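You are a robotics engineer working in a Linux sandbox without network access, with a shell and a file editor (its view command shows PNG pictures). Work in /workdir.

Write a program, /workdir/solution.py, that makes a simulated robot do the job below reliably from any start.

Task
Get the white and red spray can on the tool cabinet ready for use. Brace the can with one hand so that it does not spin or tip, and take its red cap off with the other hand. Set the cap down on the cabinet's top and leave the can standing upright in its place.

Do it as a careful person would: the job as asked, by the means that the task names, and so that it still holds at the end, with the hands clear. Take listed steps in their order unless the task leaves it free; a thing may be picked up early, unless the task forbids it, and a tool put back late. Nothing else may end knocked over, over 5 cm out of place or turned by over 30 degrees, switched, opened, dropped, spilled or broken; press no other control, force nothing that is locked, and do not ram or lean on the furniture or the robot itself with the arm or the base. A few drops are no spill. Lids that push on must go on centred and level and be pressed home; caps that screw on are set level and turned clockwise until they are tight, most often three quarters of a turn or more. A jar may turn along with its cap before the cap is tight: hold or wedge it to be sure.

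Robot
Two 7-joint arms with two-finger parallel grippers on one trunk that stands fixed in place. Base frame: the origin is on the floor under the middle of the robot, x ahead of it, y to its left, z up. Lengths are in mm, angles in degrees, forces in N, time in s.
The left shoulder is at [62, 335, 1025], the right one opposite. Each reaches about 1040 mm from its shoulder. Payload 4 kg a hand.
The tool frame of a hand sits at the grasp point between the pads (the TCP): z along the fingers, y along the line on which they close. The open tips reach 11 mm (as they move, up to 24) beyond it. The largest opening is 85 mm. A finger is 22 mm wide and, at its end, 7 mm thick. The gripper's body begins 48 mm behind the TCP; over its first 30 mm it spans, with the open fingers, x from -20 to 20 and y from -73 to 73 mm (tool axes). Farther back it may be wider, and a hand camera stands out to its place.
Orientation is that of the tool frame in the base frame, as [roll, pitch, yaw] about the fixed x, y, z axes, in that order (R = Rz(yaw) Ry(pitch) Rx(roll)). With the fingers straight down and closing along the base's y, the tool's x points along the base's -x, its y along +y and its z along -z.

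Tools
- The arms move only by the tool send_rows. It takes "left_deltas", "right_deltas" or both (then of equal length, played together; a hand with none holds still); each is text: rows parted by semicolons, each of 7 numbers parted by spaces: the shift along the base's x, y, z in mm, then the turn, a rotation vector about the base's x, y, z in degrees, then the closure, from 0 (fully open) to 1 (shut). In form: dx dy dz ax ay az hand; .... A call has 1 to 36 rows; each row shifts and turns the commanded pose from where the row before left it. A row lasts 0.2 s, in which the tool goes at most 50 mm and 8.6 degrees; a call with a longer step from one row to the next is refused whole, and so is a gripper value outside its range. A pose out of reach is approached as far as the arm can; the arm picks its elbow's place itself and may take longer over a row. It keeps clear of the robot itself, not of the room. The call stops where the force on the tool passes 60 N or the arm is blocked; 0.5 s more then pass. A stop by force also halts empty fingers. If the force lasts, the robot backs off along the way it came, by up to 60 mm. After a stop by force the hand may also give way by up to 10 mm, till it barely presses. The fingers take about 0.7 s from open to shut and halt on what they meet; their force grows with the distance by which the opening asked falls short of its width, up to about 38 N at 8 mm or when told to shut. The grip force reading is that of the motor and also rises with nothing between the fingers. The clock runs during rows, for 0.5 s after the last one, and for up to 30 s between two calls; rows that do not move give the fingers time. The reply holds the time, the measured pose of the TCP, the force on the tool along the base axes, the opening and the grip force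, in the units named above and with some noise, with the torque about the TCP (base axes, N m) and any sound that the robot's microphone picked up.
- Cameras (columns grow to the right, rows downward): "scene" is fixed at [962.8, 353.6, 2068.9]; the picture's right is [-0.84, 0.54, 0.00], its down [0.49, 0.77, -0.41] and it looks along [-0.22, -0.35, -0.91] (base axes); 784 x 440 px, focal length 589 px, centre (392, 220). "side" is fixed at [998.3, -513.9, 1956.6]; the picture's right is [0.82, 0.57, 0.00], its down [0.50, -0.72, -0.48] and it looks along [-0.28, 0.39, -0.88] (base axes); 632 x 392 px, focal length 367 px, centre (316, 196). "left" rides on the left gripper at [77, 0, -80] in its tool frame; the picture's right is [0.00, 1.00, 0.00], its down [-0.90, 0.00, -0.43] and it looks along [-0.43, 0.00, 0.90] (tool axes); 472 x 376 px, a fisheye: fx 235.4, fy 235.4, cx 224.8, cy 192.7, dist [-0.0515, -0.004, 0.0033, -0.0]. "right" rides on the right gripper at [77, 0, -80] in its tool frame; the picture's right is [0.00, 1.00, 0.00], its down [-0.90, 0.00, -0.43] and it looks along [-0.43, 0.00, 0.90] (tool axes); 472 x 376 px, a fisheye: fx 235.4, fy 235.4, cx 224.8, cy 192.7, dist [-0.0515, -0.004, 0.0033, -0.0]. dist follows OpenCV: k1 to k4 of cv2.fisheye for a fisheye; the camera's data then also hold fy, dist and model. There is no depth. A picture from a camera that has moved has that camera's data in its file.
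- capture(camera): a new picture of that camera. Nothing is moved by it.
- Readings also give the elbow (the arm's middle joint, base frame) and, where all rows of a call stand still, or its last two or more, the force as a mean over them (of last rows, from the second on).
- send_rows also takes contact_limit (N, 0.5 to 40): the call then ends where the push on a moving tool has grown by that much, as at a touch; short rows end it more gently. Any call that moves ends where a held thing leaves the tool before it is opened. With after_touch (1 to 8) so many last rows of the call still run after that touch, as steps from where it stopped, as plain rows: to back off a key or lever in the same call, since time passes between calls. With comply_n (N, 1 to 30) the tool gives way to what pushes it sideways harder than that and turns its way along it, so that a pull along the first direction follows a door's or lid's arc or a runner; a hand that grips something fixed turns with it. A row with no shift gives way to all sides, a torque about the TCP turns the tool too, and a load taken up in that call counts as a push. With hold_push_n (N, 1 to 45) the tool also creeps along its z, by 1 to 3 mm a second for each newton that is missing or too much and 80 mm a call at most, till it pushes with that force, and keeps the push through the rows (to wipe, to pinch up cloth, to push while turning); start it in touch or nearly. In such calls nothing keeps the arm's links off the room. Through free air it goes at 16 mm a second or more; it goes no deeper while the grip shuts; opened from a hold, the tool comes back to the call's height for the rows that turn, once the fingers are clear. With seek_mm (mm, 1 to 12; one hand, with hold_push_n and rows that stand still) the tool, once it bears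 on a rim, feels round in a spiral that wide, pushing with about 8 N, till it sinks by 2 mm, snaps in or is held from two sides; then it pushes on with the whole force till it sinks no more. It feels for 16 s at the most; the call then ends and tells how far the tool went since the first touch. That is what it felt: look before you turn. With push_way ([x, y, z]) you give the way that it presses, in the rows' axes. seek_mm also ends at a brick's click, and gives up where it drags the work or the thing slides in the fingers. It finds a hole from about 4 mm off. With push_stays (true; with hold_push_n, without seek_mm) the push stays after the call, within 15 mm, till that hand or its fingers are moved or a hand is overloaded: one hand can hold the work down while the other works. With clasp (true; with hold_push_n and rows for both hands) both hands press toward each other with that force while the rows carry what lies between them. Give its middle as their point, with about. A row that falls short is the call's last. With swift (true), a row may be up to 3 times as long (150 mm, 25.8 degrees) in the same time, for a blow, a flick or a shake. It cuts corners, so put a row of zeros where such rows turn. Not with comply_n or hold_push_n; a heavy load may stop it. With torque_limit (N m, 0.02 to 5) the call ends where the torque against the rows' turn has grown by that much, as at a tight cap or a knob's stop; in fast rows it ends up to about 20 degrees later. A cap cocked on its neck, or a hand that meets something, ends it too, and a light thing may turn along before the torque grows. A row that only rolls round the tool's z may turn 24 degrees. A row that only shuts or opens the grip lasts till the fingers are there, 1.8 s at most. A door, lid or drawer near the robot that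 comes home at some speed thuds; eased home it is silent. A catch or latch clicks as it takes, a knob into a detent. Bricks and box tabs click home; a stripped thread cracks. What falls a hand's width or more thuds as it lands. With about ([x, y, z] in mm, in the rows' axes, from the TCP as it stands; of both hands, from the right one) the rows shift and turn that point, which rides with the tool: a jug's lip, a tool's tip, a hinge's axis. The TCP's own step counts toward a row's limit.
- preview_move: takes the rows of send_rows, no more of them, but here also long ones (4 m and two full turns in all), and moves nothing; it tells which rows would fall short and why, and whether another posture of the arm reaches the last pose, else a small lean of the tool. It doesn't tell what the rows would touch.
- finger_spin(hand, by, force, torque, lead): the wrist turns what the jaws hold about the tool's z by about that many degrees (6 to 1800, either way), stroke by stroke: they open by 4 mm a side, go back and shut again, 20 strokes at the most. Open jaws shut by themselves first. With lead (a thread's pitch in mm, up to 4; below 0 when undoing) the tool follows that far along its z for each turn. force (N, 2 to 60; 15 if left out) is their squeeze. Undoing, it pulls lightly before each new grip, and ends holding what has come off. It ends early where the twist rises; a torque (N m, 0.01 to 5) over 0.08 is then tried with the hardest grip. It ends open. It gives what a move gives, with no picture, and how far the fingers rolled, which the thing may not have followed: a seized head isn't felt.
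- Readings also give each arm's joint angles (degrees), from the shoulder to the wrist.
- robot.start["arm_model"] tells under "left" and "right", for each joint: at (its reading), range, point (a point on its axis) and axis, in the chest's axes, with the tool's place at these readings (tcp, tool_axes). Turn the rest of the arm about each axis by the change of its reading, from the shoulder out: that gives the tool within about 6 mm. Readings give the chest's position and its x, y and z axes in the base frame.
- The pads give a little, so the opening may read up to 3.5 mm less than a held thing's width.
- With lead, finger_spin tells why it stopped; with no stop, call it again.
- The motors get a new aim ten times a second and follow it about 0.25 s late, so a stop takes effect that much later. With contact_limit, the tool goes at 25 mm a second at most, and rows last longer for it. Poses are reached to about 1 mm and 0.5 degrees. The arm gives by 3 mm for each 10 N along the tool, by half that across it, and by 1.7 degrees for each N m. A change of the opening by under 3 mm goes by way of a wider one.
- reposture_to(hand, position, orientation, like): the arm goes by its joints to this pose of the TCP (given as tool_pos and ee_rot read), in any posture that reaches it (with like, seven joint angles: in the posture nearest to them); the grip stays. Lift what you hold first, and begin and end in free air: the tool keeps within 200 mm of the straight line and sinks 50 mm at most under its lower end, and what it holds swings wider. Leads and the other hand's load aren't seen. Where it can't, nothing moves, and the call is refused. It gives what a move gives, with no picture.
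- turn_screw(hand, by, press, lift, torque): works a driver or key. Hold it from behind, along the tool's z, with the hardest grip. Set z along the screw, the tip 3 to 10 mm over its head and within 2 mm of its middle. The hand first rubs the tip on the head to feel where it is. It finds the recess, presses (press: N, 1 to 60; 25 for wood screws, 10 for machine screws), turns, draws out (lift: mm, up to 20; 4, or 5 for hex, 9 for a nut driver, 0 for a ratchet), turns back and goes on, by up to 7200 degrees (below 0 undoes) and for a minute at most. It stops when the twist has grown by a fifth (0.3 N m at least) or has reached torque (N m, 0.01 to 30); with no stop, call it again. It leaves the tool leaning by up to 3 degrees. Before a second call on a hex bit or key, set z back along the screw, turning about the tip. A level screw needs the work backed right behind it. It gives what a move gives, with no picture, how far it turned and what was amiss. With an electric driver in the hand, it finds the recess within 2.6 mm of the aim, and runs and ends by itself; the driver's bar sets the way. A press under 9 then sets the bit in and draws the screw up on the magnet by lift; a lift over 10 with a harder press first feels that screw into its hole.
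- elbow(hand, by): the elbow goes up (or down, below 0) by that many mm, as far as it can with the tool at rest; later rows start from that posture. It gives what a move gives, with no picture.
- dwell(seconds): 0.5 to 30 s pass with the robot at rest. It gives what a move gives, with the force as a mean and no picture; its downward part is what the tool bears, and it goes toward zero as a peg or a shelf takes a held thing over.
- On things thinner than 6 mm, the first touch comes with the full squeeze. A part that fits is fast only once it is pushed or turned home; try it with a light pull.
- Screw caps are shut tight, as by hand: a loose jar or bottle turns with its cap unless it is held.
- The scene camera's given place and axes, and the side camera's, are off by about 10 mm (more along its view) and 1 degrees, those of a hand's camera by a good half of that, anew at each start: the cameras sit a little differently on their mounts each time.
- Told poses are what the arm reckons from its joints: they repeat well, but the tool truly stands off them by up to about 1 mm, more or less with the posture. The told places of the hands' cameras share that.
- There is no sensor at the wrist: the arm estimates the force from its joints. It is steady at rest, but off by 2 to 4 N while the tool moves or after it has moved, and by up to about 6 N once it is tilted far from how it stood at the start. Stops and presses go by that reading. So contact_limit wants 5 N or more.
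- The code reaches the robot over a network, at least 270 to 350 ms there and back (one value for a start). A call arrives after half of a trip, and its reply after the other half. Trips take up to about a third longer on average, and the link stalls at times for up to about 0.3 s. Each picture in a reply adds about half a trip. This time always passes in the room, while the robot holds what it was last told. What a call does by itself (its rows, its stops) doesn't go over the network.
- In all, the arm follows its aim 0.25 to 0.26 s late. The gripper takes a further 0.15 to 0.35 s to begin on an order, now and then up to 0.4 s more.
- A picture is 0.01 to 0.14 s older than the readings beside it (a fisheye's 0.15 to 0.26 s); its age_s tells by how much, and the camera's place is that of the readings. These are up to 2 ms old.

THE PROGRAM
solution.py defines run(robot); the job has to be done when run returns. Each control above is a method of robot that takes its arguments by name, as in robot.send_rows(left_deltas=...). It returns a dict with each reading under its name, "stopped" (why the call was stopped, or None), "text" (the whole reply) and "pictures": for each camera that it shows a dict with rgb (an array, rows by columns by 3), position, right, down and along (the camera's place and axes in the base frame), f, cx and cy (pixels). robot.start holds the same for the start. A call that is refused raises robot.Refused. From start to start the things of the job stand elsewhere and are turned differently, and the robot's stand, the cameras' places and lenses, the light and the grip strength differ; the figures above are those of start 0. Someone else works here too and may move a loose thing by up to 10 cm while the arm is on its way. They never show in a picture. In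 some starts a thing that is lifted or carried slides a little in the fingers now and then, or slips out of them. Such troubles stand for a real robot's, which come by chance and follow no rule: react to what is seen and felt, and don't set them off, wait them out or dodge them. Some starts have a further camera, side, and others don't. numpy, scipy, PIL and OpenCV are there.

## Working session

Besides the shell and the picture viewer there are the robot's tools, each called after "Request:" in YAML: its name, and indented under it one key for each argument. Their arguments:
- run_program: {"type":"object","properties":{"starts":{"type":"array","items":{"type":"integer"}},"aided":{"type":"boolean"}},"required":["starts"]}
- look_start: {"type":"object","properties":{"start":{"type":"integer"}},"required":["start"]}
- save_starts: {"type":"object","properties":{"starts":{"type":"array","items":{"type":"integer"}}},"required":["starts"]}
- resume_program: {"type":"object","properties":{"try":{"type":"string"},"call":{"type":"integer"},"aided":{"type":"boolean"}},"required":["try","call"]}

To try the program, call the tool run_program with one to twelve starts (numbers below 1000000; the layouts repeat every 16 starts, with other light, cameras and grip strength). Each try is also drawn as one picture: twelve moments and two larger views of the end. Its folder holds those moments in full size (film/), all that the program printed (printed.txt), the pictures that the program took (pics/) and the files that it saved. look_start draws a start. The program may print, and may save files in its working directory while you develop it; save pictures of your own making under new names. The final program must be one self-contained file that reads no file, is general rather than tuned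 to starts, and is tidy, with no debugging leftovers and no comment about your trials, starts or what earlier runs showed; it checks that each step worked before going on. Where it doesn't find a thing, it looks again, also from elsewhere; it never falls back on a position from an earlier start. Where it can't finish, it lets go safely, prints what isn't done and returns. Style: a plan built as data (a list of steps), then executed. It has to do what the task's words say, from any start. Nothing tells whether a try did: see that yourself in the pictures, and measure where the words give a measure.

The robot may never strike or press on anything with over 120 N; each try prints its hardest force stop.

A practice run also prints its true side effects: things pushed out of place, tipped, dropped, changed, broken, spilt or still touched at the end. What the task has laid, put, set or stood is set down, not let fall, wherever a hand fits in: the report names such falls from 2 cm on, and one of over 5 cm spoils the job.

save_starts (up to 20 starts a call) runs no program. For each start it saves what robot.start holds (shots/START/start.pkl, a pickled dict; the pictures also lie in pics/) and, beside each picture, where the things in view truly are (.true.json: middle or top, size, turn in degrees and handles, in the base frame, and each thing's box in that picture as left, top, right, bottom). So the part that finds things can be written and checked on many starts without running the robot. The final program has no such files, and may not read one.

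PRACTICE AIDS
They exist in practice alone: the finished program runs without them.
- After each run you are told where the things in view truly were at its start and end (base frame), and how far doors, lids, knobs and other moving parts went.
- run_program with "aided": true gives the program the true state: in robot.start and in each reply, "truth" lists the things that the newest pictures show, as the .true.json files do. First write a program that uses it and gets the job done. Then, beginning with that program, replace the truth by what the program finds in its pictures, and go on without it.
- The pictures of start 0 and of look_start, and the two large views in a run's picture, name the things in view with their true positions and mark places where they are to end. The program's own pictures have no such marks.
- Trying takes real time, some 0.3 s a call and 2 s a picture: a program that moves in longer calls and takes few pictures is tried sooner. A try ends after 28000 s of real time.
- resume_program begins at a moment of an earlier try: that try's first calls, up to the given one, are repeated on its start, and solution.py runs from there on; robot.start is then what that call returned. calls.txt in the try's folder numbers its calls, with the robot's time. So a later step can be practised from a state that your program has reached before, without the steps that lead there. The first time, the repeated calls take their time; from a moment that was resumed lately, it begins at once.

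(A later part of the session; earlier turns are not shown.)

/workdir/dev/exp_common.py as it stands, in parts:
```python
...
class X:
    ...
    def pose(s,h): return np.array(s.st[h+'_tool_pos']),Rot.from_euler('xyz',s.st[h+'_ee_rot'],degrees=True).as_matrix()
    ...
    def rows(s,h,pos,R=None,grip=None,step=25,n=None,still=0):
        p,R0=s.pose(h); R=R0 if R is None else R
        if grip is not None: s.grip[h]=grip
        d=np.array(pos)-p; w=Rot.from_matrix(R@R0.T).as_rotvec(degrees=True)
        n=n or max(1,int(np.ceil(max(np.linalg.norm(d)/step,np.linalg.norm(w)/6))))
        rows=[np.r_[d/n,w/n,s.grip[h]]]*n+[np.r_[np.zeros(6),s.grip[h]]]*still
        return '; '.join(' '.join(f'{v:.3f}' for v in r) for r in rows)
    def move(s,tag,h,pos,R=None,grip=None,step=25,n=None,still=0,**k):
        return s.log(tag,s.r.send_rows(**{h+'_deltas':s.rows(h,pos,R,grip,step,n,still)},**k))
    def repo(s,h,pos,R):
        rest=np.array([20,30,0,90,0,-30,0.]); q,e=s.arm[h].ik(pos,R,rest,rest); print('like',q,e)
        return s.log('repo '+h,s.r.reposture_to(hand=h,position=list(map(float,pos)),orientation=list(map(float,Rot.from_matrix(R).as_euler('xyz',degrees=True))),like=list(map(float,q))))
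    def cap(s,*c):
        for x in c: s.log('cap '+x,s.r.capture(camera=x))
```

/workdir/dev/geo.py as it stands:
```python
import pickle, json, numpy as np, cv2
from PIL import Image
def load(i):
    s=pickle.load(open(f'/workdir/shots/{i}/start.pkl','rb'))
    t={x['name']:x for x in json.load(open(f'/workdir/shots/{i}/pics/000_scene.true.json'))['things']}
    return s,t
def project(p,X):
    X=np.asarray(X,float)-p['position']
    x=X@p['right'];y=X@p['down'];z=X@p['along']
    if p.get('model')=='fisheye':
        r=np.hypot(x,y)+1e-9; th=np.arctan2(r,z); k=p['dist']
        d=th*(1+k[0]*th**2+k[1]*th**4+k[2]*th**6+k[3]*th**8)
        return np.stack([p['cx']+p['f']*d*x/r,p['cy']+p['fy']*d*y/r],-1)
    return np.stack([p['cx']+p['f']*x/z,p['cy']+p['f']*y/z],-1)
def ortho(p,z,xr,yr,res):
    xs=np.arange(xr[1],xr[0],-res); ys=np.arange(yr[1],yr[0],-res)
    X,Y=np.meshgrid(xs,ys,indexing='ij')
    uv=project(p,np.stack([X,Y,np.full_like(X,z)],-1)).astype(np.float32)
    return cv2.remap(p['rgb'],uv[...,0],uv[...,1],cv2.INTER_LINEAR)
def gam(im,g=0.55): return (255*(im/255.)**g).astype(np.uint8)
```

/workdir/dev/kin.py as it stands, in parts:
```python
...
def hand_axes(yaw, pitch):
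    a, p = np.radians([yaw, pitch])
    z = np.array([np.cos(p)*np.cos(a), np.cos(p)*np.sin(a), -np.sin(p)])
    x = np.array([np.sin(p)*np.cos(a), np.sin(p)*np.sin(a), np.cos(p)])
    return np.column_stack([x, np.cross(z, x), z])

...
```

View /workdir/runs/002_start12/film.png

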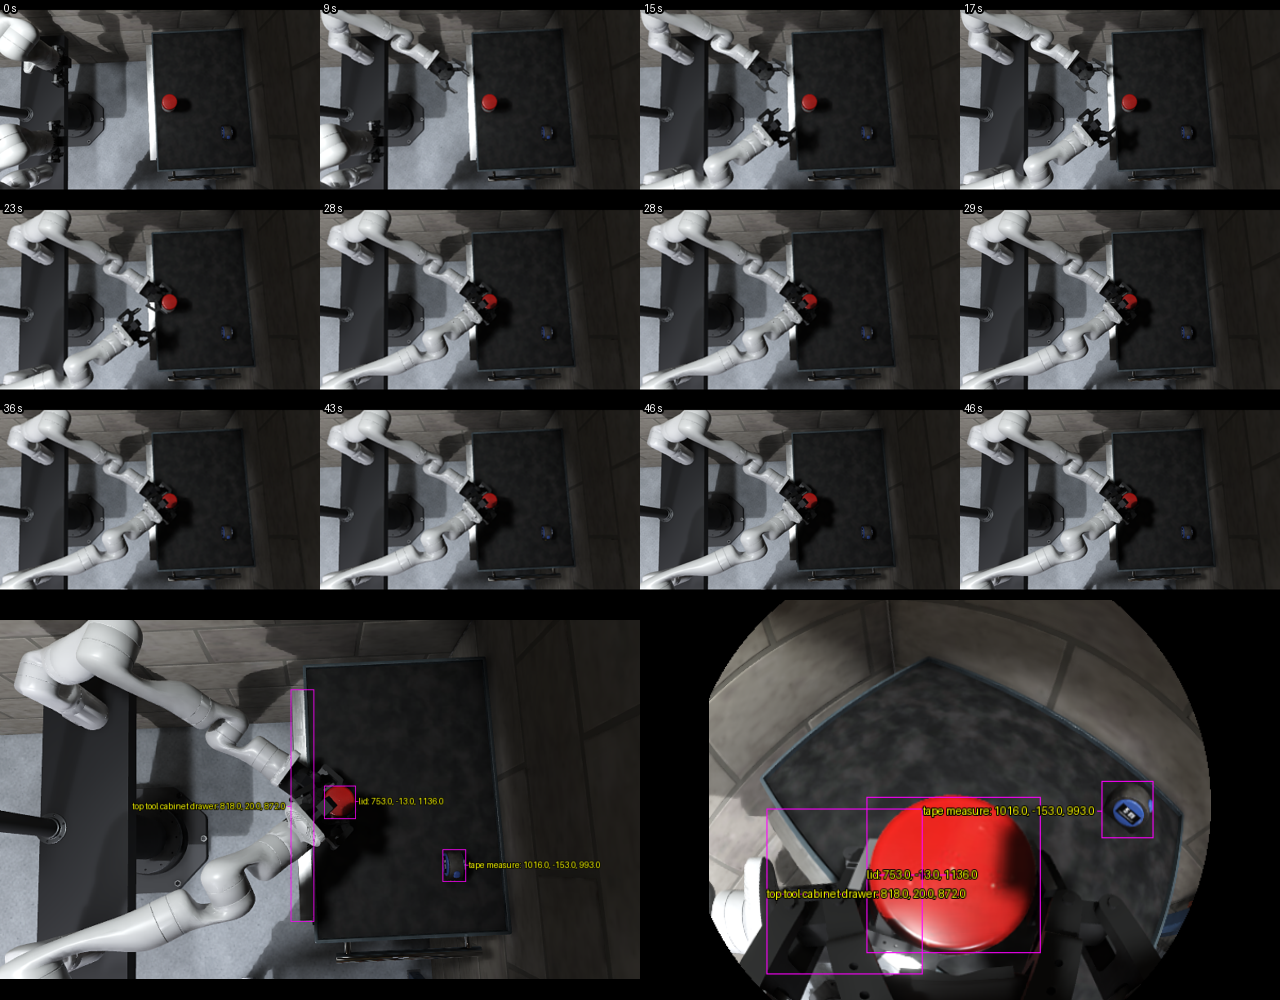

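```bash
cd /workdir/runs/002_start12/pics; python3 -c "
from PIL import Image
import numpy as np
L=lambda n:np.array(Image.open(n).convert('RGB'))
a=np.vstack([np.hstack([L('005_left.png'),L('017_left.png'),L('031_left.png')]),np.hstack([L('006_right.png'),L('018_right.png'),L('032_right.png')])])
Image.fromarray(a).save('/tmp/o.png')
b=np.hstack([L('008_side.png')[40:280,150:450],L('034_side.png')[40:280,150:450]])
Image.fromarray((255*(b/255.)**0.6).astype('uint8')).resize((1500,600),Image.LANCZOS).save('/tmp/o2.png')
"; head -c 1500 ../printed.txt; ls ../film
```

```text
dict_keys(['stopped', 'text', 'clock', 'left_tool_pos', 'left_ee_rot', 'left_ft_force', 'left_ft_torque', 'left_grip_width', 'left_finger_force', 'left_joint angles', 'left_elbow', 'right_tool_pos', 'right_ee_rot', 'right_ft_force', 'right_ft_torque', 'right_grip_width', 'right_finger_force', 'right_joint angles', 'right_elbow', 'chest position', 'chest axes', 'truth', 'pictures', 'arm_model']) [{'name': 'penetrating oil can', 'centre': [754.0, -14.0, 1041.0], 'size': [66.0, 66.0, 162.0], 'yaw': -151.0, 'tilt': 0, 'foot_top_z': [960.0, 1121.0]}, {'name': 'tool cabinet top', 'top': [917.0, 20.0, 960.0], 'size': [656.0, 436.0], 'yaw': -90.0}, {'name': 'lid', 'centre': [754.0, -14.0, 1113.0], 'size': [66.0, 66.0, 46.0], 'yaw': -151.0, 'tilt': 0, 'foot_top_z': [1090.0, 1136.0]}]
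like [  4.9  25.2  -7.4 123.4  32.8 -52.9 -13.9] 7.494857557947225e-06
== repo left t 9.0 stopped None
   left [636.9, 77.8, 1095.5] [-180.0, -82.1, -37.9] F [-0.4, -1.3, -0.8] T [-0.05, -0.05, 0.14] w 85.0 ff 0.2 q [3.8, 25.4, -8.9, 123.5, 32.2, -52.8, -12.9] el [239.8, 324.0, 1405.0]
   right [344.0, -153.7, 1233.0] [180.0, 0.1, 179.8] F [1.1, 0.1, -0.2] T [0.08, 0.13, 0.03] w 85.0 ff 0.0 q [31.3, 4.8, -0.4, 67.0, 0.0, 108.2, 148.2] el [93.0, -316.0, 1444.1]
   extra [] pics []
   truth {'name': 'penetrating oil can', 'centre': [754.0, -14.0, 1041.0], 'size': [66.0, 66.0, 162.0], 'yaw': -151.0, 'tilt': 0, 'foot_top_z': [960.0, 1121.0]}
   truth {'name': 'tool cabinet top', 'top': [917.0, 20.0, 960.0], '00_0s.png
01_9s.png
02_15s.png
03_17s.png
04_23s.png
05_28s.png
06_28s.png
07_29s.png
08_36s.png
09_43s.png
10_46s.png
11_46s.png
```

View /tmp/o.png

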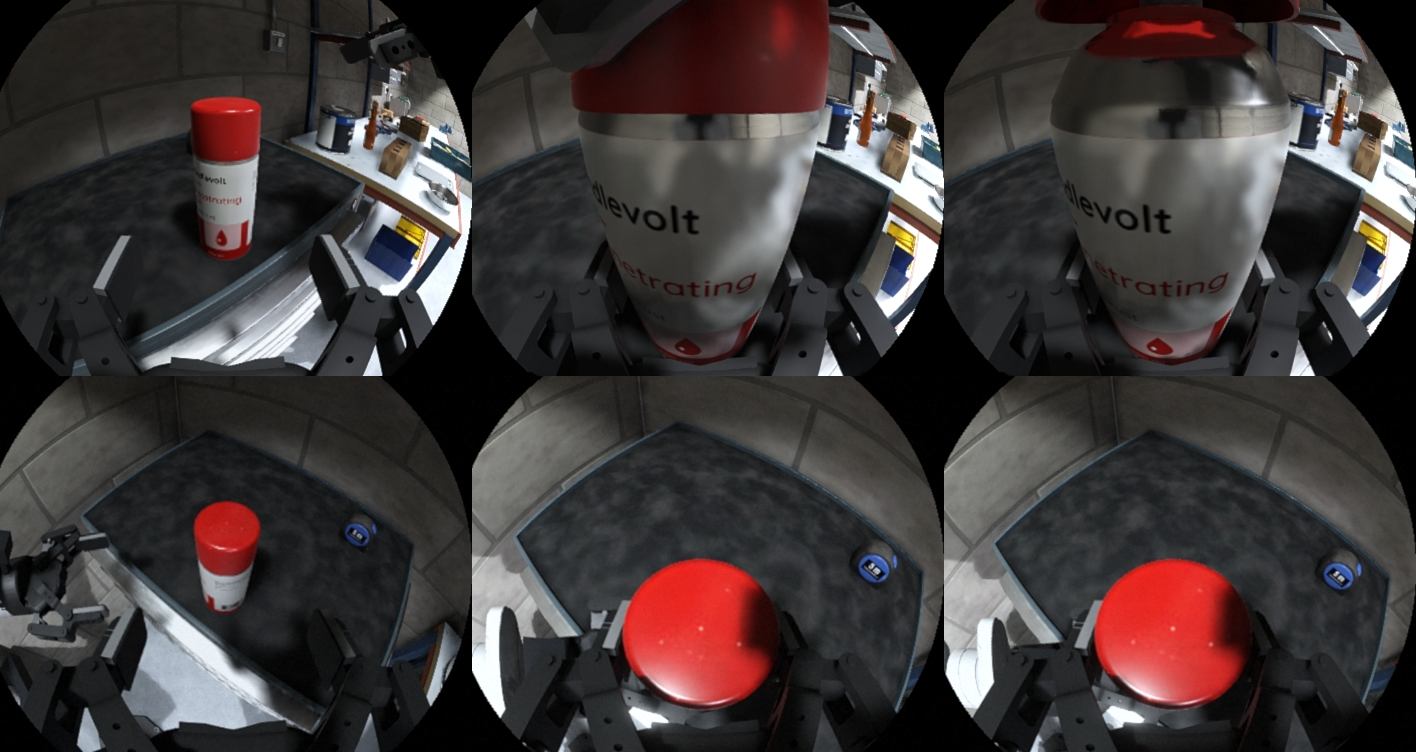

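View /tmp/o2.png

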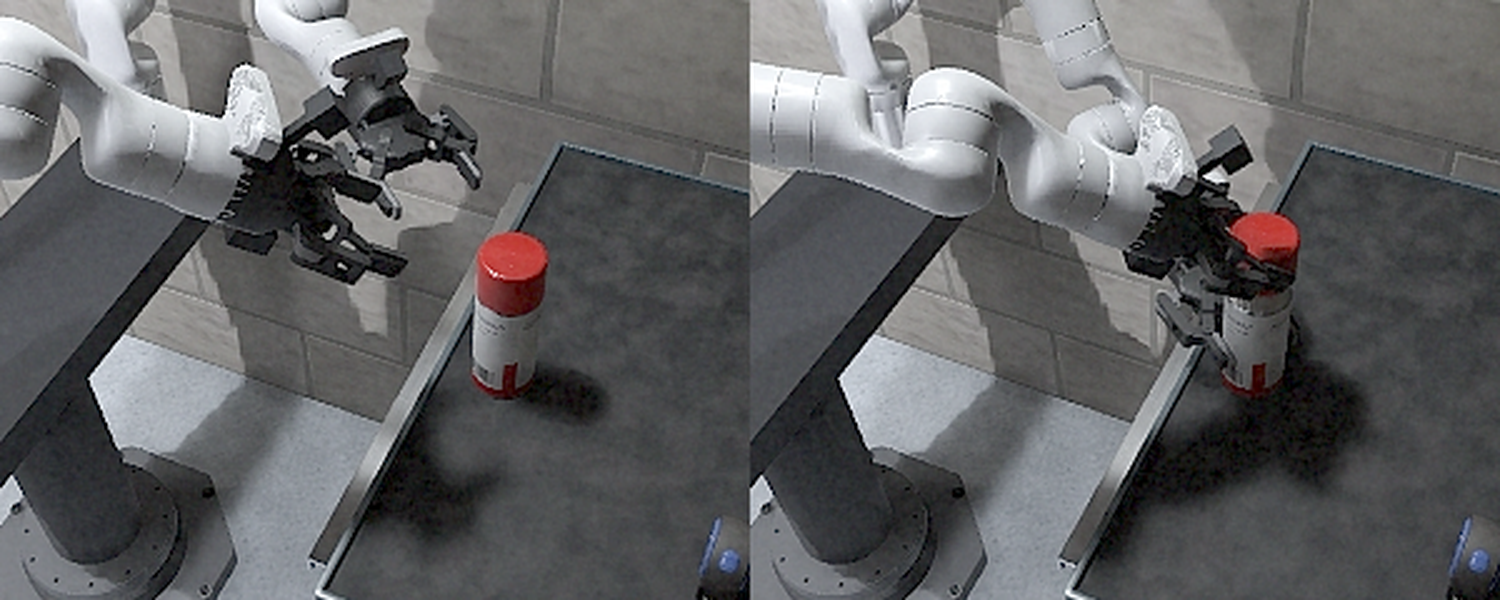

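```bash
cd /workdir; cat > dev/exp2.py <<'E'
def run(robot):
    x=X(robot)
    Rl=hand_axes(-25,0); pl=np.array([760,130,1330.])
    x.repo('left',pl,Rl)
    Rr=hand_axes(65,-25); look=pl-110*Rl[:,2]
    cam=look-260*hand_axes(65,0)[:,2]
    pr=cam-Rr@[77,0,-80]
    x.repo('right',pr,Rr)
    x.cap('right')
    for k in range(2):
        R=x.pose('left')[1]@Rot.from_euler('z',90,degrees=True).as_matrix()
        x.move('roll','left',pl,R)
        x.cap('right')
        if k==0:
            x.move('half','left',pl,grip=0.24,still=4); x.cap('right'); x.move('open','left',pl,grip=0,still=4)
    x.move('roll','left',pl,Rl@Rot.from_euler('z',90,degrees=True).as_matrix())
    x.move('roll','left',pl,Rl)
    # self-collision probes
    print(robot.preview_move(right_deltas=x.rows('right',pl,step=10))['text'])
    print(robot.preview_move(right_deltas='400 0 0 0 0 0 0; 200 0 0 0 0 0 0'))
E
cat dev/kin.py dev/exp_common.py dev/exp2.py > solution.py
```

```text
(no output)
```

Request:
run_program:
  starts: [5]
  aided: true

```text
start 5: the program crashed; ended at 10 s after 2 calls; force stops 0; side effects: none; picture: runs/003_start5/film.png
truly, at the start (base frame, mm): penetrating oil can middle [934.0, 157.0, 1041.0], turned 163.0 degrees; tool cabinet top top [867.0, 70.0, 960.0], turned -90.0 degrees
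truly, at the end (base frame, mm): penetrating oil can middle [934.0, 157.0, 1041.0], turned 163.0 degrees; tool cabinet top top [867.0, 70.0, 960.0], turned -90.0 degrees; lid middle [934.0, 157.0, 1113.0], turned 163.0 degrees; tape measure middle [966.0, 34.0, 993.0], turned -90.0 degrees
like [ -5.8  18.9 -20.6  89.8  35.1 -19.6 -26.9] 8.474073624277e-06
== repo left t 9.8 stopped None
   left [760.1, 130.5, 1330.0] [-147.3, -89.7, -57.7] F [-6.4, -1.9, -3.4] T [-0.11, -0.3, 0.55] w 85.2 ff 0.1 q [-6.6, 18.9, -21.7, 89.6, 35.3, -18.9, -26.5] el [192.9, 351.0, 1424.1]
   right [366.7, -84.2, 1232.7] [-180.0, 0.1, -179.9] F [-0.2, -1.2, 0.4] T [0.07, 0.02, 0.02] w 85.2 ff 0.1 q [36.0, 13.5, -3.8, 56.4, 1.0, 110.1, 140.7] el [141.9, -277.0, 1434.0]
   extra [] pics []
   truth {'name': 'penetrating oil can', 'centre': [934.0, 157.0, 1041.0], 'size': [66.0, 66.0, 162.0], 'yaw': 163.0, 'tilt': 0, 'foot_top_z': [960.0, 1121.0]}
   truth {'name': 'tool cabinet top', 'top': [867.0, 70.0, 960.0], 'size': [656.0, 436.0], 'yaw': -90.0}
   truth {'name': 'lid', 'centre': [934.0, 157.0, 1113.0], 'size': [66.0, 66.0, 46.0], 'yaw': 163.0, 'tilt': 0, 'foot_top_z': [1090.0, 1136.0]}
   truth {'name': 'tape measure', 'centre': [966.0, 34.0, 993.0], 'size': [72.0, 32.0, 67.0], 'yaw': -90.0, 'tilt': 1, 'foot_top_z': [960.0, 1027.0]}
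like [  7.5  30.9 -10.5 105.2  46.4 -80.5 -29. ] 1.186080981662955e-05
Traceback (most recent call last):
  File "solution.py", line 78, in run
    x.repo('right',pr,Rr)
    ~~~~~~^^^^^^^^^^^^^^^
  File "solution.py", line 68, in repo
    return s.log('repo '+h,s.r.reposture_to(hand=h,position=list(map(float,pos)),orientation=list(map(float,Rot.from_matrix(R).as_euler('xyz',degrees=True))),like=list(map(float,q))))
                           ~~~~~~~~~~~~~~~~^^^^^^^^^^^^^^^^^^^^^^^^^^^^^^^^^^^^^^^^^^^^^^^^^^^^^^^^^^^^^^^^^^^^^^^^^^^^^^^^^^^^^^^^^^^^^^^^^^^^^^^^^^^^^^^^^^^^^^^^^^^^^^^^^^^^^^^^^^^
Refused: it found no way there; nothing moved
```

```bash
cd /workdir; python3 - <<'E'
s=open('dev/exp2.py').read()
s=s.replace("x.repo('right',pr,Rr)","x.repo('right',np.array([560,-120,1280.]),hand_axes(40,30)); x.move('to','right',pr,Rr)").replace("hand_axes(-25,0)","hand_axes(-25,1)")
open('dev/exp2.py','w').write(s)
E
cat dev/kin.py dev/exp_common.py dev/exp2.py > solution.py
```

```text
(no output)
```

Request:
run_program:
  starts: [5]
  aided: true

```text
start 5: the program ran to its end; ended at 41 s after 15 calls; force stops 0; side effects: none; picture: runs/004_start5/film.png
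truly, at the start (base frame, mm): penetrating oil can middle [934.0, 157.0, 1041.0], turned 163.0 degrees; tool cabinet top top [867.0, 70.0, 960.0], turned -90.0 degrees
truly, at the end (base frame, mm): penetrating oil can middle [934.0, 157.0, 1041.0], turned 163.0 degrees; tool cabinet top top [867.0, 70.0, 960.0], turned -90.0 degrees; lid middle [934.0, 157.0, 1113.0], turned 163.0 degrees; tape measure middle [966.0, 34.0, 993.0], turned -90.0 degrees
 157.0, 1041.0], 'size': [66.0, 66.0, 162.0], 'yaw': 163.0, 'tilt': 0, 'foot_top_z': [960.0, 1121.0]}
   truth {'name': 'tool cabinet top', 'top': [867.0, 70.0, 960.0], 'size': [656.0, 436.0], 'yaw': -90.0}
   truth {'name': 'lid', 'centre': [934.0, 157.0, 1113.0], 'size': [66.0, 66.0, 46.0], 'yaw': 163.0, 'tilt': 0, 'foot_top_z': [1090.0, 1136.0]}
   truth {'name': 'tape measure', 'centre': [966.0, 34.0, 993.0], 'size': [72.0, 32.0, 67.0], 'yaw': -90.0, 'tilt': 1, 'foot_top_z': [960.0, 1027.0]}
== roll t 40.3 stopped None
   left [760.1, 129.6, 1329.9] [174.6, -89.0, -19.8] F [-5.2, -2.3, -4.7] T [0.15, -0.53, 0.6] w 85.2 ff 0.0 q [-10.3, 19.5, -26.9, 88.8, 35.3, -16.8, -25.2] el [194.8, 360.9, 1422.1]
   right [595.2, 36.1, 1296.5] [-0.5, -64.7, -114.5] F [0.2, -0.8, 0.0] T [-0.06, 0.14, -0.08] w 85.2 ff 0.0 q [22.8, 30.2, 11.1, 105.7, -138.3, 87.6, 143.4] el [258.1, -251.9, 1387.9]
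   extra ["left joints allow a turn about the tool's z of: [350.0, -350.0]"] pics []
   truth {'name': 'penetrating oil can', 'centre': [934.0, 157.0, 1041.0], 'size': [66.0, 66.0, 162.0], 'yaw': 163.0, 'tilt': 0, 'foot_top_z': [960.0, 1121.0]}
   truth {'name': 'tool cabinet top', 'top': [867.0, 70.0, 960.0], 'size': [656.0, 436.0], 'yaw': -90.0}
   truth {'name': 'lid', 'centre': [934.0, 157.0, 1113.0], 'size': [66.0, 66.0, 46.0], 'yaw': 163.0, 'tilt': 0, 'foot_top_z': [1090.0, 1136.0]}
   truth {'name': 'tape measure', 'centre': [966.0, 34.0, 993.0], 'size': [72.0, 32.0, 67.0], 'yaw': -90.0, 'tilt': 1, 'foot_top_z': [960.0, 1027.0]}
every row is in reach
{'stopped': None, 'text': 'right hand would fall short: row 1, 2 (row 1: joint 4 at its end (1 is at the shoulder); short by 102.0 mm and 0.0 degrees; no clear posture reaches the last pose from here)', 'right hand would fall short': 'row 1, 2 (row 1: joint 4 at its end (1 is at the shoulder); short by 102.0 mm and 0.0 degrees; no clear posture reaches the last pose from here)', 'truth': [{'name': 'penetrating oil can', 'centre': [934.0, 157.0, 1041.0], 'size': [66.0, 66.0, 162.0], 'yaw': 163.0, 'tilt': 0, 'foot_top_z': [960.0, 1121.0]}, {'name': 'tool cabinet top', 'top': [867.0, 70.0, 960.0], 'size': [656.0, 436.0], 'yaw': -90.0}, {'name': 'lid', 'centre': [934.0, 157.0, 1113.0], 'size': [66.0, 66.0, 46.0], 'yaw': 163.0, 'tilt': 0, 'foot_top_z': [1090.0, 1136.0]}, {'name': 'tape measure', 'centre': [966.0, 34.0, 993.0], 'size': [72.0, 32.0, 67.0], 'yaw': -90.0, 'tilt': 1, 'foot_top_z': [960.0, 1027.0]}], 'pictures': {}}
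```

```bash
cd /workdir; cat >> dev/geo.py <<'E'
def loadpic(path):
    p=json.load(open(path.replace('.png','.json')))
    for k in('position','right','down','along'): p[k]=np.array(p[k])
    p['rgb']=np.array(Image.open(path).convert('RGB')); return p
E
ls runs/004_start5/pics; cat > /tmp/a.py <<'E'
import sys,glob; sys.path.insert(0,'/workdir/dev')
from geo import *; from kin import *
fs=[f for f in sorted(glob.glob('/workdir/runs/004_start5/pics/*right.png'))][1:]
Rl=hand_axes(-25,1); pl=np.array([760,130,1330.])
out=[]
for f in fs:
    p=loadpic(f); sc=2
    zs=np.arange(40,-360,-1/sc); xs=np.arange(120,-120,-1/sc)
    A,B=np.meshgrid(zs,xs)
    uv=project(p,pl+A[...,None]*Rl[:,2]+B[...,None]*Rl[:,0]).astype(np.float32)
    o=gam(cv2.remap(p['rgb'],uv[...,0],uv[...,1],cv2.INTER_CUBIC),0.5).copy()
    for z in range(0,-360,-50): cv2.line(o,((40-z)*sc,0),((40-z)*sc,480),(255,255,0),1); cv2.putText(o,str(z),((40-z)*sc+2,12),0,0.4,(255,255,0))
    for x in range(-100,101,50): cv2.line(o,(0,(120-x)*sc),(800,(120-x)*sc),(0,255,255),1); cv2.putText(o,str(x),(2,(120-x)*sc-2),0,0.4,(0,255,255))
    out.append(o)
Image.fromarray(np.vstack([np.hstack(out[:2]),np.hstack(out[2:4])])).save('/tmp/o.png')
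E
python3 /tmp/a.py; grep -v truth runs/004_start5/printed.txt | cut -c1-220 | head -20
```

```text
000_left.json
000_left.png
000_right.json
000_right.png
000_scene.json
000_scene.png
000_side.json
000_side.png
006_right.json
006_right.png
009_right.json
009_right.png
011_right.json
011_right.png
015_right.json
015_right.png
like [ -9.7  19.4 -26.2  88.9  34.8 -16.9 -24.9] 8.124389794650142e-06
== repo left t 9.7 stopped None
   left [760.1, 130.3, 1329.8] [-175.6, -89.1, -29.4] F [-5.8, -2.6, -3.6] T [-0.09, -0.37, 0.63] w 85.2 ff 0.1 q [-10.9, 19.6, -28.0, 89.0, 32.9, -16.7, -22.4] el [194.9, 362.0, 1422.1]
   right [366.6, -84.2, 1232.7] [-180.0, 0.1, -180.0] F [0.3, -1.2, 0.4] T [0.09, 0.12, 0.03] w 85.2 ff 0.1 q [36.0, 13.5, -3.8, 56.4, 1.0, 110.1, 140.7] el [141.9, -277.0, 1434.0]
   extra [] pics []
like [ 19.1  -2.7  11.3  94.6 -43.7  41.5  53.6] 1.3732515534093684e-06
== repo right t 15.1 stopped None
   left [759.9, 130.1, 1330.0] [-174.3, -89.1, -30.7] F [-5.7, -1.4, -3.5] T [0.26, -0.2, 0.53] w 85.2 ff 0.2 q [-10.8, 19.6, -27.9, 89.0, 32.9, -16.7, -22.4] el [194.9, 362.0, 1422.1]
   right [559.9, -120.1, 1279.7] [179.6, -59.8, 40.5] F [-1.2, -0.6, 1.9] T [-0.33, 0.23, 0.07] w 85.2 ff 0.0 q [18.4, -2.6, 10.7, 94.5, -43.5, 41.6, 53.6] el [43.9, -340.9, 1445.0]
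   extra [] pics []
== to t 18.3 stopped None
   left [759.7, 130.0, 1330.2] [-173.2, -89.1, -31.7] F [-5.8, -1.7, -4.5] T [0.13, -0.34, 0.4] w 85.2 ff 0.0 q [-10.8, 19.6, -27.9, 89.0, 32.8, -16.7, -22.3] el [194.9, 362.0, 1422.1]
   right [594.8, 35.4, 1297.2] [-0.5, -64.7, -114.7] F [-0.9, -0.2, 0.8] T [-0.22, 0.18, -0.14] w 85.2 ff 0.1 q [22.8, 30.1, 11.1, 105.9, -138.4, 87.7, 143.4] el [257.9, -253.1, 1388.1]
   extra ["right joints allow a turn about the tool's z of: [360.0, -80.0]"] pics []
== cap right t None stopped None
   extra ['taken'] pics ['right']
== roll t 22.6 stopped None
   left [759.7, 130.0, 1330.4] [-90.7, 0.1, -114.6] F [-7.1, -0.4, -2.6] T [-0.09, -0.13, 0.43] w 85.2 ff 0.0 q [9.9, 17.1, 0.5, 90.0, 44.0, -22.3, 48.4] el [183.0, 314.0, 1427.1]
   right [595.2, 36.4, 1296.4] [-0.5, -64.7, -114.5] F [-0.4, 0.5, 1.0] T [-0.14, 0.29, -0.13] w 85.2 ff 0.1 q [22.9, 30.2, 11.1, 105.7, -138.3, 87.6, 143.4] el [258.1, -251.9, 1387.9]
   extra ["left joints allow a turn about the tool's z of: [260.0, -360.0]"] pics []
```

View /tmp/o.png

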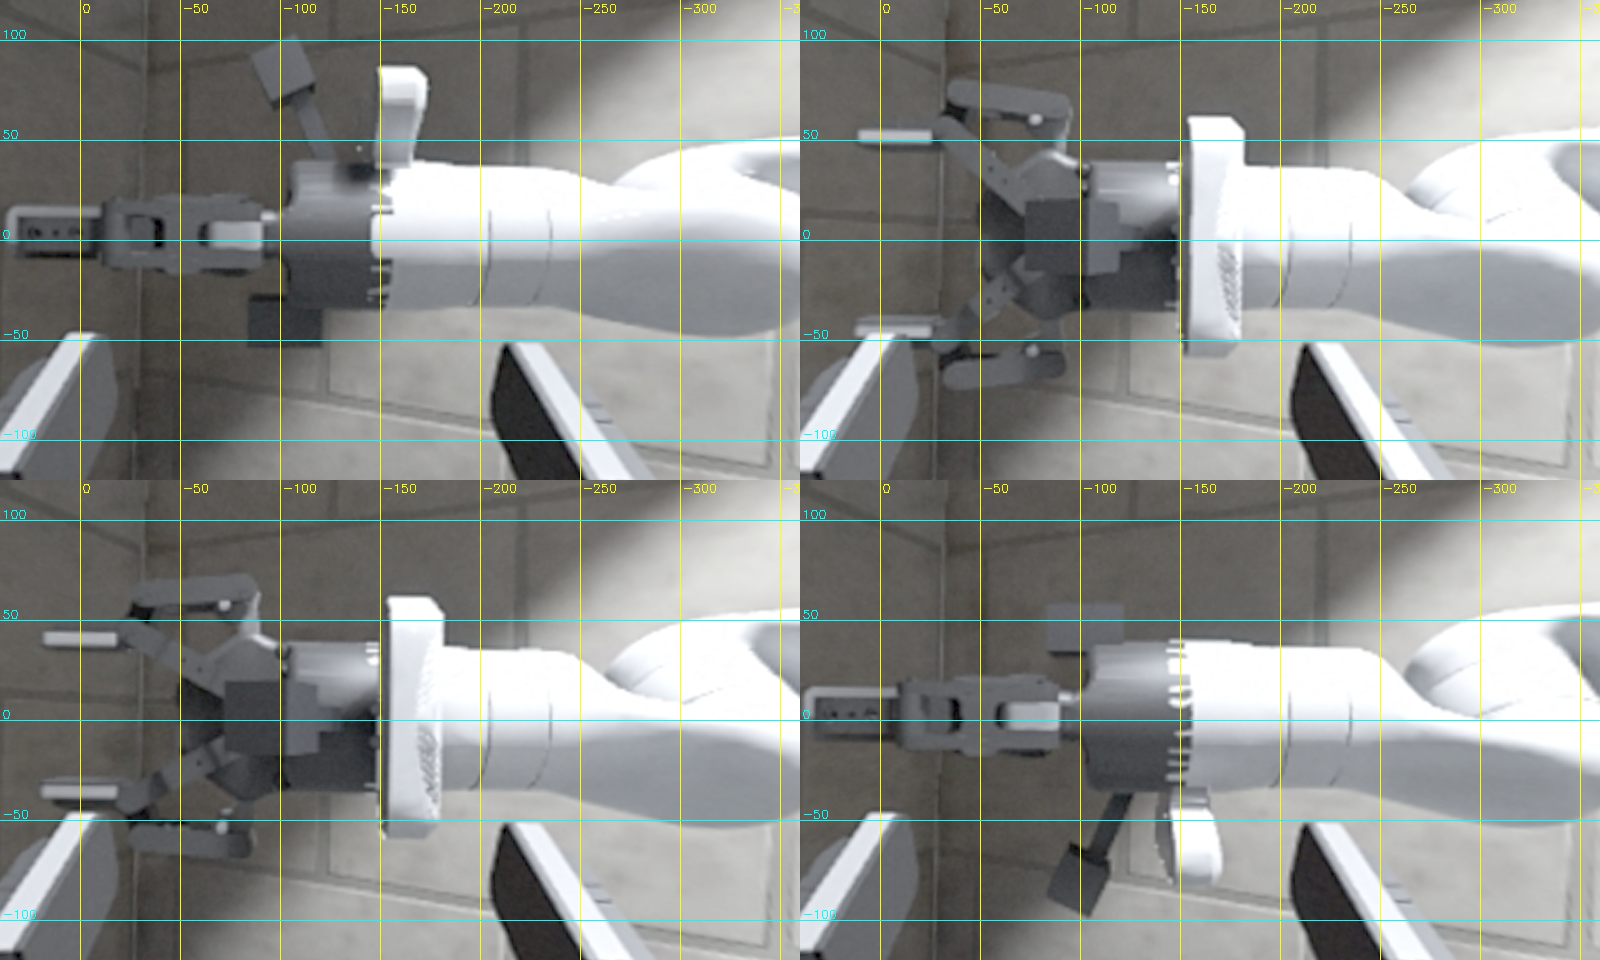

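```bash
cd /workdir; cat > /tmp/a.py <<'E'
import sys,glob,itertools; sys.path.insert(0,'/workdir/dev')
from geo import *; from kin import *
BOX=np.array([ # lo xyz, hi xyz
 [-12,33,-30,12,52,17],[-12,-52,-30,12,-33,17],
 [-19,20,-95,19,74,-25],[-19,-74,-95,19,-20,-25],[-32,-30,-95,32,30,-48],
 [-37,-37,-260,37,37,-90],[-50,-50,-360,50,50,-260],
 [65,-15,-117,97,15,-85],[30,-46,-172,72,46,-148],[-55,-14,-120,-30,14,-84]],float)
def pts():
    out=[]
    for b in BOX:
        g=[np.linspace(b[i],b[i+3],max(2,min(5,int((b[i+3]-b[i])/15)+2))) for i in range(3)]
        P=np.stack(np.meshgrid(*g),-1).reshape(-1,3)
        on=((P==b[:3])|(P==b[3:])).sum(1)>=2
        out.append(P[on])
    return np.vstack(out)
P=pts(); print(len(P))
def sdf(X):
    d=np.maximum(BOX[:,:3]-X[...,None,:],X[...,None,:]-BOX[:,3:])
    return (np.linalg.norm(np.maximum(d,0),axis=-1)+np.minimum(d.max(-1),0)).min(-1)
def gap(pb,Rb,pc,Rc):
    g=1e9
    for back in(0,25,50,80):
        c=pc-back*Rc[:,2]
        g=min(g,sdf((P@Rb.T+pb-c)@Rc).min(),sdf((P@Rc.T+c-pb)@Rb).min())
    return g
for pb_,zb in[(0,1030),(6,1021),(12,1013),(20,1000),(6,1035)]:
  Rb=hand_axes(0,pb_); pb=np.array([0,0,zb]); print('brace pitch',pb_,'z',zb,'low',(P@Rb.T+pb)[:,2].min().round())
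  for pc_ in(25,30,35,40,50):
    print('  cap pitch',pc_,[int(gap(pb,Rb,np.array([0,0,1118]),hand_axes(d,pc_))) for d in range(30,121,10)])
sh={'left':np.array([62,335,1025.]),'right':np.array([62,-335,1025.])}
for i in range(16):
    s,t=load(i); c=np.array(t['penetrating oil can']['centre']); o=[]
    for h in sh:
        for nm,z,p in(('b',1021,6),('c30',1158,30),('c40',1158,40)):
            ys=[y for y in range(-90,91,2) if np.linalg.norm(np.r_[c[:2],z]-310*hand_axes(y,p)[:,2]-sh[h])<722]
            o.append(f"{h[0]}{nm}:{(ys[0],ys[-1]) if ys else None}")
    print(i,c[:2],*o)
E
python3 /tmp/a.py
```

```text
356
brace pitch 0 z 1030 low 975.0
  cap pitch 25 [0, -3, -5, -5, 0, 7, 13, 24, 29, 29]
  cap pitch 30 [0, 0, -1, -2, 0, 7, 13, 23, 29, 29]
  cap pitch 35 [6, 5, 0, 0, 0, 7, 13, 23, 29, 29]
  cap pitch 40 [12, 9, 1, 2, 1, 7, 13, 22, 29, 29]
  cap pitch 50 [22, 17, 8, 4, 4, 7, 13, 21, 29, 29]
brace pitch 6 z 1021 low 975.0
  cap pitch 25 [-5, -6, -7, -9, -9, -3, 7, 19, 18, 19]
  cap pitch 30 [-3, -2, -7, -7, -6, -3, 7, 19, 19, 19]
  cap pitch 35 [1, 1, -5, -6, -4, -2, 7, 18, 19, 19]
  cap pitch 40 [5, 5, -2, -4, -5, -1, 8, 18, 19, 19]
  cap pitch 50 [13, 11, 3, -1, -1, 0, 8, 17, 19, 20]
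brace pitch 12 z 1013 low 977.0
  cap pitch 25 [-11, -9, -10, -10, -11, -4, 7, 8, 7, 8]
  cap pitch 30 [-7, -6, -8, -7, -11, -3, 7, 9, 8, 8]
  cap pitch 35 [-2, -3, -6, -5, -10, -3, 7, 9, 8, 8]
  cap pitch 40 [-1, 0, -3, -5, -9, -2, 7, 9, 8, 9]
  cap pitch 50 [8, 5, 0, -4, -4, 0, 7, 10, 9, 10]
brace pitch 20 z 1000 low 977.0
  cap pitch 25 [-12, -10, -11, -11, -12, -6, -5, -5, -5, -4]
  cap pitch 30 [-11, -7, -7, -11, -8, -6, -5, -5, -4, -4]
  cap pitch 35 [-7, -4, -6, -10, -6, -6, -5, -5, -5, -5]
  cap pitch 40 [-2, -1, -5, -7, -6, -5, -5, -5, -6, -6]
  cap pitch 50 [5, 2, -1, -4, -5, -5, -5, -5, -5, -5]
brace pitch 6 z 1035 low 989.0
  cap pitch 25 [-15, -16, -17, -17, -9, -3, 1, 14, 20, 20]
  cap pitch 30 [-9, -14, -13, -13, -9, -3, 0, 12, 20, 21]
  cap pitch 35 [-5, -10, -12, -12, -9, -3, 0, 10, 20, 21]
  cap pitch 40 [-2, -5, -7, -10, -9, -3, 0, 9, 20, 21]
  cap pitch 50 [5, 2, -5, -7, -5, -3, 0, 6, 15, 22]
0 [920.  46.] lb:(-62, 26) lc30:(-38, 2) lc40:None rb:(-14, 60) rc30:None rc40:None
1 [780. 206.] lb:(-86, 66) lc30:(-74, 54) lc40:(-68, 48) rb:(-8, 82) rc30:(14, 60) rc40:None
2 [857. 112.] lb:(-74, 44) lc30:(-60, 28) lc40:(-48, 16) rb:(-14, 72) rc30:(12, 46) rc40:None
3 [913. 202.] lb:(-62, 44) lc30:(-44, 26) lc40:(-26, 8) rb:(14, 50) rc30:None rc40:None
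4 [767. 255.] lb:(-86, 72) lc30:(-74, 62) lc40:(-70, 56) rb:(-2, 82) rc30:(26, 52) rc40:None
5 [934. 157.] lb:(-58, 36) lc30:(-38, 14) lc40:None rb:(10, 50) rc30:None rc40:None
6 [ 811. -113.] lb:(-82, 20) lc30:(-62, 0) lc40:(-40, -22) rb:(-50, 82) rc30:(-36, 70) rc40:(-28, 62)
7 [688. 216.] lb:(-90, 82) lc30:(-90, 72) lc40:(-90, 68) rb:(-16, 90) rc30:(0, 84) rc40:(12, 70)
8 [812.  52.] lb:(-84, 42) lc30:(-70, 28) lc40:(-60, 20) rb:(-28, 82) rc30:(-12, 66) rc40:(2, 54)
9 [ 751. -160.] lb:(-90, 20) lc30:(-74, 2) lc40:(-60, -12) rb:(-64, 90) rc30:(-54, 82) rc40:(-48, 76)
10 [805. 280.] lb:(-76, 68) lc30:(-66, 56) lc40:(-58, 50) rb:(8, 70) rc30:None rc40:None
11 [ 864. -214.] lb:(-64, -6) lc30:None lc40:None rb:(-52, 70) rc30:(-38, 56) rc40:(-28, 46)
12 [754. -14.] lb:(-90, 40) lc30:(-82, 28) lc40:(-74, 20) rb:(-44, 90) rc30:(-32, 82) rc40:(-26, 76)
13 [766. -38.] lb:(-90, 36) lc30:(-78, 22) lc40:(-70, 14) rb:(-46, 90) rc30:(-34, 80) rc40:(-26, 72)
14 [799.  21.] lb:(-86, 40) lc30:(-72, 26) lc40:(-64, 16) rb:(-34, 86) rc30:(-20, 72) rc40:(-8, 60)
15 [798. 155.] lb:(-84, 56) lc30:(-72, 44) lc40:(-66, 38) rb:(-14, 82) rc30:(6, 62) rc40:None
```

Request:
save_starts:
  starts: [16,17,18,19,20,21,22,23,24,25,26,27,28,29,30,31,32,33,34,35]

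```text
shots/16: start.pkl, pics/000_scene.true.json, pics/000_right.true.json, pics/000_left.true.json, pics/000_side.true.json
shots/17: start.pkl, pics/000_scene.true.json, pics/000_right.true.json, pics/000_left.true.json, pics/000_side.true.json
shots/18: start.pkl, pics/000_scene.true.json, pics/000_right.true.json, pics/000_left.true.json, pics/000_side.true.json
shots/19: start.pkl, pics/000_scene.true.json, pics/000_right.true.json, pics/000_left.true.json, pics/000_side.true.json
shots/20: start.pkl, pics/000_scene.true.json, pics/000_right.true.json, pics/000_left.true.json, pics/000_side.true.json
shots/21: start.pkl, pics/000_scene.true.json, pics/000_right.true.json, pics/000_left.true.json, pics/000_side.true.json
shots/22: start.pkl, pics/000_scene.true.json, pics/000_right.true.json, pics/000_left.true.json, pics/000_side.true.json
shots/23: start.pkl, pics/000_scene.true.json, pics/000_right.true.json, pics/000_left.true.json, pics/000_side.true.json
shots/24: start.pkl, pics/000_scene.true.json, pics/000_right.true.json, pics/000_left.true.json, pics/000_side.true.json
shots/25: start.pkl, pics/000_scene.true.json, pics/000_right.true.json, pics/000_left.true.json, pics/000_side.true.json
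shots/26: start.pkl, pics/000_scene.true.json, pics/000_right.true.json, pics/000_left.true.json, pics/000_side.true.json
shots/27: start.pkl, pics/000_scene.true.json, pics/000_right.true.json, pics/000_left.true.json, pics/000_side.true.json
shots/28: start.pkl, pics/000_scene.true.json, pics/000_right.true.json, pics/000_left.true.json, pics/000_side.true.json
shots/29: start.pkl, pics/000_scene.true.json, pics/000_right.true.json, pics/000_left.true.json, pics/000_side.true.json
shots/30: start.pkl, pics/000_scene.true.json, pics/000_right.true.json, pics/000_left.true.json, pics/000_side.true.json
shots/31: start.pkl, pics/000_scene.true.json, pics/000_right.true.json, pics/000_left.true.json, pics/000_side.true.json
shots/32: start.pkl, pics/000_scene.true.json, pics/000_right.true.json, pics/000_left.true.json, pics/000_side.true.json
shots/33: start.pkl, pics/000_scene.true.json, pics/000_right.true.json, pics/000_left.true.json, pics/000_side.true.json
shots/34: start.pkl, pics/000_scene.true.json, pics/000_right.true.json, pics/000_left.true.json, pics/000_side.true.json
shots/35: start.pkl, pics/000_scene.true.json, pics/000_right.true.json, pics/000_left.true.json, pics/000_side.true.json
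```

Request:
save_starts:
  starts: [36,37,38,39,40,41,42,43,44,45,46,47,48,49,50,51,52,53,54,55]

```text
shots/36: start.pkl, pics/000_scene.true.json, pics/000_right.true.json, pics/000_left.true.json, pics/000_side.true.json
shots/37: start.pkl, pics/000_scene.true.json, pics/000_right.true.json, pics/000_left.true.json, pics/000_side.true.json
shots/38: start.pkl, pics/000_scene.true.json, pics/000_right.true.json, pics/000_left.true.json, pics/000_side.true.json
shots/39: start.pkl, pics/000_scene.true.json, pics/000_right.true.json, pics/000_left.true.json, pics/000_side.true.json
shots/40: start.pkl, pics/000_scene.true.json, pics/000_right.true.json, pics/000_left.true.json, pics/000_side.true.json
shots/41: start.pkl, pics/000_scene.true.json, pics/000_right.true.json, pics/000_left.true.json, pics/000_side.true.json
shots/42: start.pkl, pics/000_scene.true.json, pics/000_right.true.json, pics/000_left.true.json, pics/000_side.true.json
shots/43: start.pkl, pics/000_scene.true.json, pics/000_right.true.json, pics/000_left.true.json, pics/000_side.true.json
shots/44: start.pkl, pics/000_scene.true.json, pics/000_right.true.json, pics/000_left.true.json, pics/000_side.true.json
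shots/45: start.pkl, pics/000_scene.true.json, pics/000_right.true.json, pics/000_left.true.json, pics/000_side.true.json
shots/46: start.pkl, pics/000_scene.true.json, pics/000_right.true.json, pics/000_left.true.json, pics/000_side.true.json
shots/47: start.pkl, pics/000_scene.true.json, pics/000_right.true.json, pics/000_left.true.json, pics/000_side.true.json
shots/48: start.pkl, pics/000_scene.true.json, pics/000_right.true.json, pics/000_left.true.json, pics/000_side.true.json
shots/49: start.pkl, pics/000_scene.true.json, pics/000_right.true.json, pics/000_left.true.json, pics/000_side.true.json
shots/50: start.pkl, pics/000_scene.true.json, pics/000_right.true.json, pics/000_left.true.json, pics/000_side.true.json
shots/51: start.pkl, pics/000_scene.true.json, pics/000_right.true.json, pics/000_left.true.json, pics/000_side.true.json
shots/52: start.pkl, pics/000_scene.true.json, pics/000_right.true.json, pics/000_left.true.json, pics/000_side.true.json
shots/53: start.pkl, pics/000_scene.true.json, pics/000_right.true.json, pics/000_left.true.json, pics/000_side.true.json
shots/54: start.pkl, pics/000_scene.true.json, pics/000_right.true.json, pics/000_left.true.json, pics/000_side.true.json
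shots/55: start.pkl, pics/000_scene.true.json, pics/000_right.true.json, pics/000_left.true.json, pics/000_side.true.json
```

Request:
save_starts:
  starts: [56,57,58,59,60,61,62,63,64,65,66,67,68,69,70,71,72,73,74,75]

```text
shots/56: start.pkl, pics/000_scene.true.json, pics/000_right.true.json, pics/000_left.true.json, pics/000_side.true.json
shots/57: start.pkl, pics/000_scene.true.json, pics/000_right.true.json, pics/000_left.true.json, pics/000_side.true.json
shots/58: start.pkl, pics/000_scene.true.json, pics/000_right.true.json, pics/000_left.true.json, pics/000_side.true.json
shots/59: start.pkl, pics/000_scene.true.json, pics/000_right.true.json, pics/000_left.true.json, pics/000_side.true.json
shots/60: start.pkl, pics/000_scene.true.json, pics/000_right.true.json, pics/000_left.true.json, pics/000_side.true.json
shots/61: start.pkl, pics/000_scene.true.json, pics/000_right.true.json, pics/000_left.true.json, pics/000_side.true.json
shots/62: start.pkl, pics/000_scene.true.json, pics/000_right.true.json, pics/000_left.true.json, pics/000_side.true.json
shots/63: start.pkl, pics/000_scene.true.json, pics/000_right.true.json, pics/000_left.true.json, pics/000_side.true.json
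shots/64: start.pkl, pics/000_scene.true.json, pics/000_right.true.json, pics/000_left.true.json, pics/000_side.true.json
shots/65: start.pkl, pics/000_scene.true.json, pics/000_right.true.json, pics/000_left.true.json, pics/000_side.true.json
shots/66: start.pkl, pics/000_scene.true.json, pics/000_right.true.json, pics/000_left.true.json, pics/000_side.true.json
shots/67: start.pkl, pics/000_scene.true.json, pics/000_right.true.json, pics/000_left.true.json, pics/000_side.true.json
shots/68: start.pkl, pics/000_scene.true.json, pics/000_right.true.json, pics/000_left.true.json, pics/000_side.true.json
shots/69: start.pkl, pics/000_scene.true.json, pics/000_right.true.json, pics/000_left.true.json, pics/000_side.true.json
shots/70: start.pkl, pics/000_scene.true.json, pics/000_right.true.json, pics/000_left.true.json, pics/000_side.true.json
shots/71: start.pkl, pics/000_scene.true.json, pics/000_right.true.json, pics/000_left.true.json, pics/000_side.true.json
shots/72: start.pkl, pics/000_scene.true.json, pics/000_right.true.json, pics/000_left.true.json, pics/000_side.true.json
shots/73: start.pkl, pics/000_scene.true.json, pics/000_right.true.json, pics/000_left.true.json, pics/000_side.true.json
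shots/74: start.pkl, pics/000_scene.true.json, pics/000_right.true.json, pics/000_left.true.json, pics/000_side.true.json
shots/75: start.pkl, pics/000_scene.true.json, pics/000_right.true.json, pics/000_left.true.json, pics/000_side.true.json
```

```bash
cd /workdir; cat > /tmp/a.py <<'E'
import sys,glob; sys.path.insert(0,'/workdir/dev')
from geo import *
ims=[]
for i in range(16,32):
    s,t=load(i); m=t['tool cabinet top']['top']
    o=gam(ortho(s['pictures']['scene'],965,(m[0]-300,m[0]+300),(m[1]-400,m[1]+400),2),0.6).copy()
    for a in(-218,218):
        for b in(-328,328): cv2.drawMarker(o,(200-b//2,150-a//2),(255,255,0),0,8)
    ims.append(o)
Image.fromarray(np.vstack([np.hstack(ims[j*4:j*4+4]) for j in range(4)])).save('/tmp/o.png')
for i in range(16,76):
    s,t=load(i); s0,t0=load(i%16)
    print(i,t['penetrating oil can']['centre']==t0['penetrating oil can']['centre'] and t['tool cabinet top']==t0['tool cabinet top'], s['left_joint angles']==s0['left_joint angles'], list(s['pictures']), s['pictures']['scene']['rgb'].shape, s['pictures']['left']['rgb'].shape, s['pictures']['left']['f'],s['pictures']['left']['cx'],s['pictures']['scene']['position'],s['pictures']['scene']['f']) if i%4==0 else 0
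E
python3 /tmp/a.py
```

```text
16 True False ['scene', 'right', 'left', 'side'] (440, 784, 3) (376, 472, 3) 235.4 224.8 [ 755.6  -91.8 2147.8] 410.0
20 True False ['scene', 'right', 'left', 'side'] (440, 784, 3) (376, 472, 3) 235.4 224.8 [ 895.6 -270.4 2109.6] 365.1
24 True False ['scene', 'right', 'left', 'side'] (440, 784, 3) (376, 472, 3) 235.4 224.8 [ 940.4  -40.6 2131.4] 399.8
28 True False ['scene', 'right', 'left', 'side'] (440, 784, 3) (376, 472, 3) 235.4 224.8 [ 939.3  108.3 2131. ] 604.4
32 True False ['scene', 'right', 'left', 'side'] (440, 784, 3) (376, 472, 3) 235.4 224.8 [ 939.1  258.6 2103.7] 582.9
36 True False ['scene', 'right', 'left', 'side'] (440, 784, 3) (376, 472, 3) 235.4 224.8 [ 952.  -131.3 2125.5] 354.1
40 True False ['scene', 'right', 'left', 'side'] (440, 784, 3) (376, 472, 3) 235.4 224.8 [ 803.7 -334.6 2086.4] 419.4
44 True False ['scene', 'right', 'left', 'side'] (440, 784, 3) (376, 472, 3) 235.4 224.8 [ 711.9  302.2 2116. ] 576.2
48 True False ['scene', 'right', 'left', 'side'] (440, 784, 3) (376, 472, 3) 235.4 224.8 [ 800.6 -378.3 2075.2] 444.3
52 True False ['scene', 'right', 'left', 'side'] (440, 784, 3) (376, 472, 3) 235.4 224.8 [ 731.5  374.9 2107.3] 604.4
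56 True False ['scene', 'right', 'left', 'side'] (440, 784, 3) (376, 472, 3) 235.4 224.8 [ 814.3 -224.4 2120.5] 442.1
60 True False ['scene', 'right', 'left', 'side'] (440, 784, 3) (376, 472, 3) 235.4 224.8 [ 858.4  371.5 2086.6] 557.4
64 True False ['scene', 'right', 'left', 'side'] (440, 784, 3) (376, 472, 3) 235.4 224.8 [ 488.3 -185.7 2107. ] 604.4
68 True False ['scene', 'right', 'left', 'side'] (440, 784, 3) (376, 472, 3) 235.4 224.8 [ 720.9 -137.6 2161.2] 468.3
72 True False ['scene', 'right', 'left', 'side'] (440, 784, 3) (376, 472, 3) 235.4 224.8 [ 697.7  114.7 2157.5] 420.6
```

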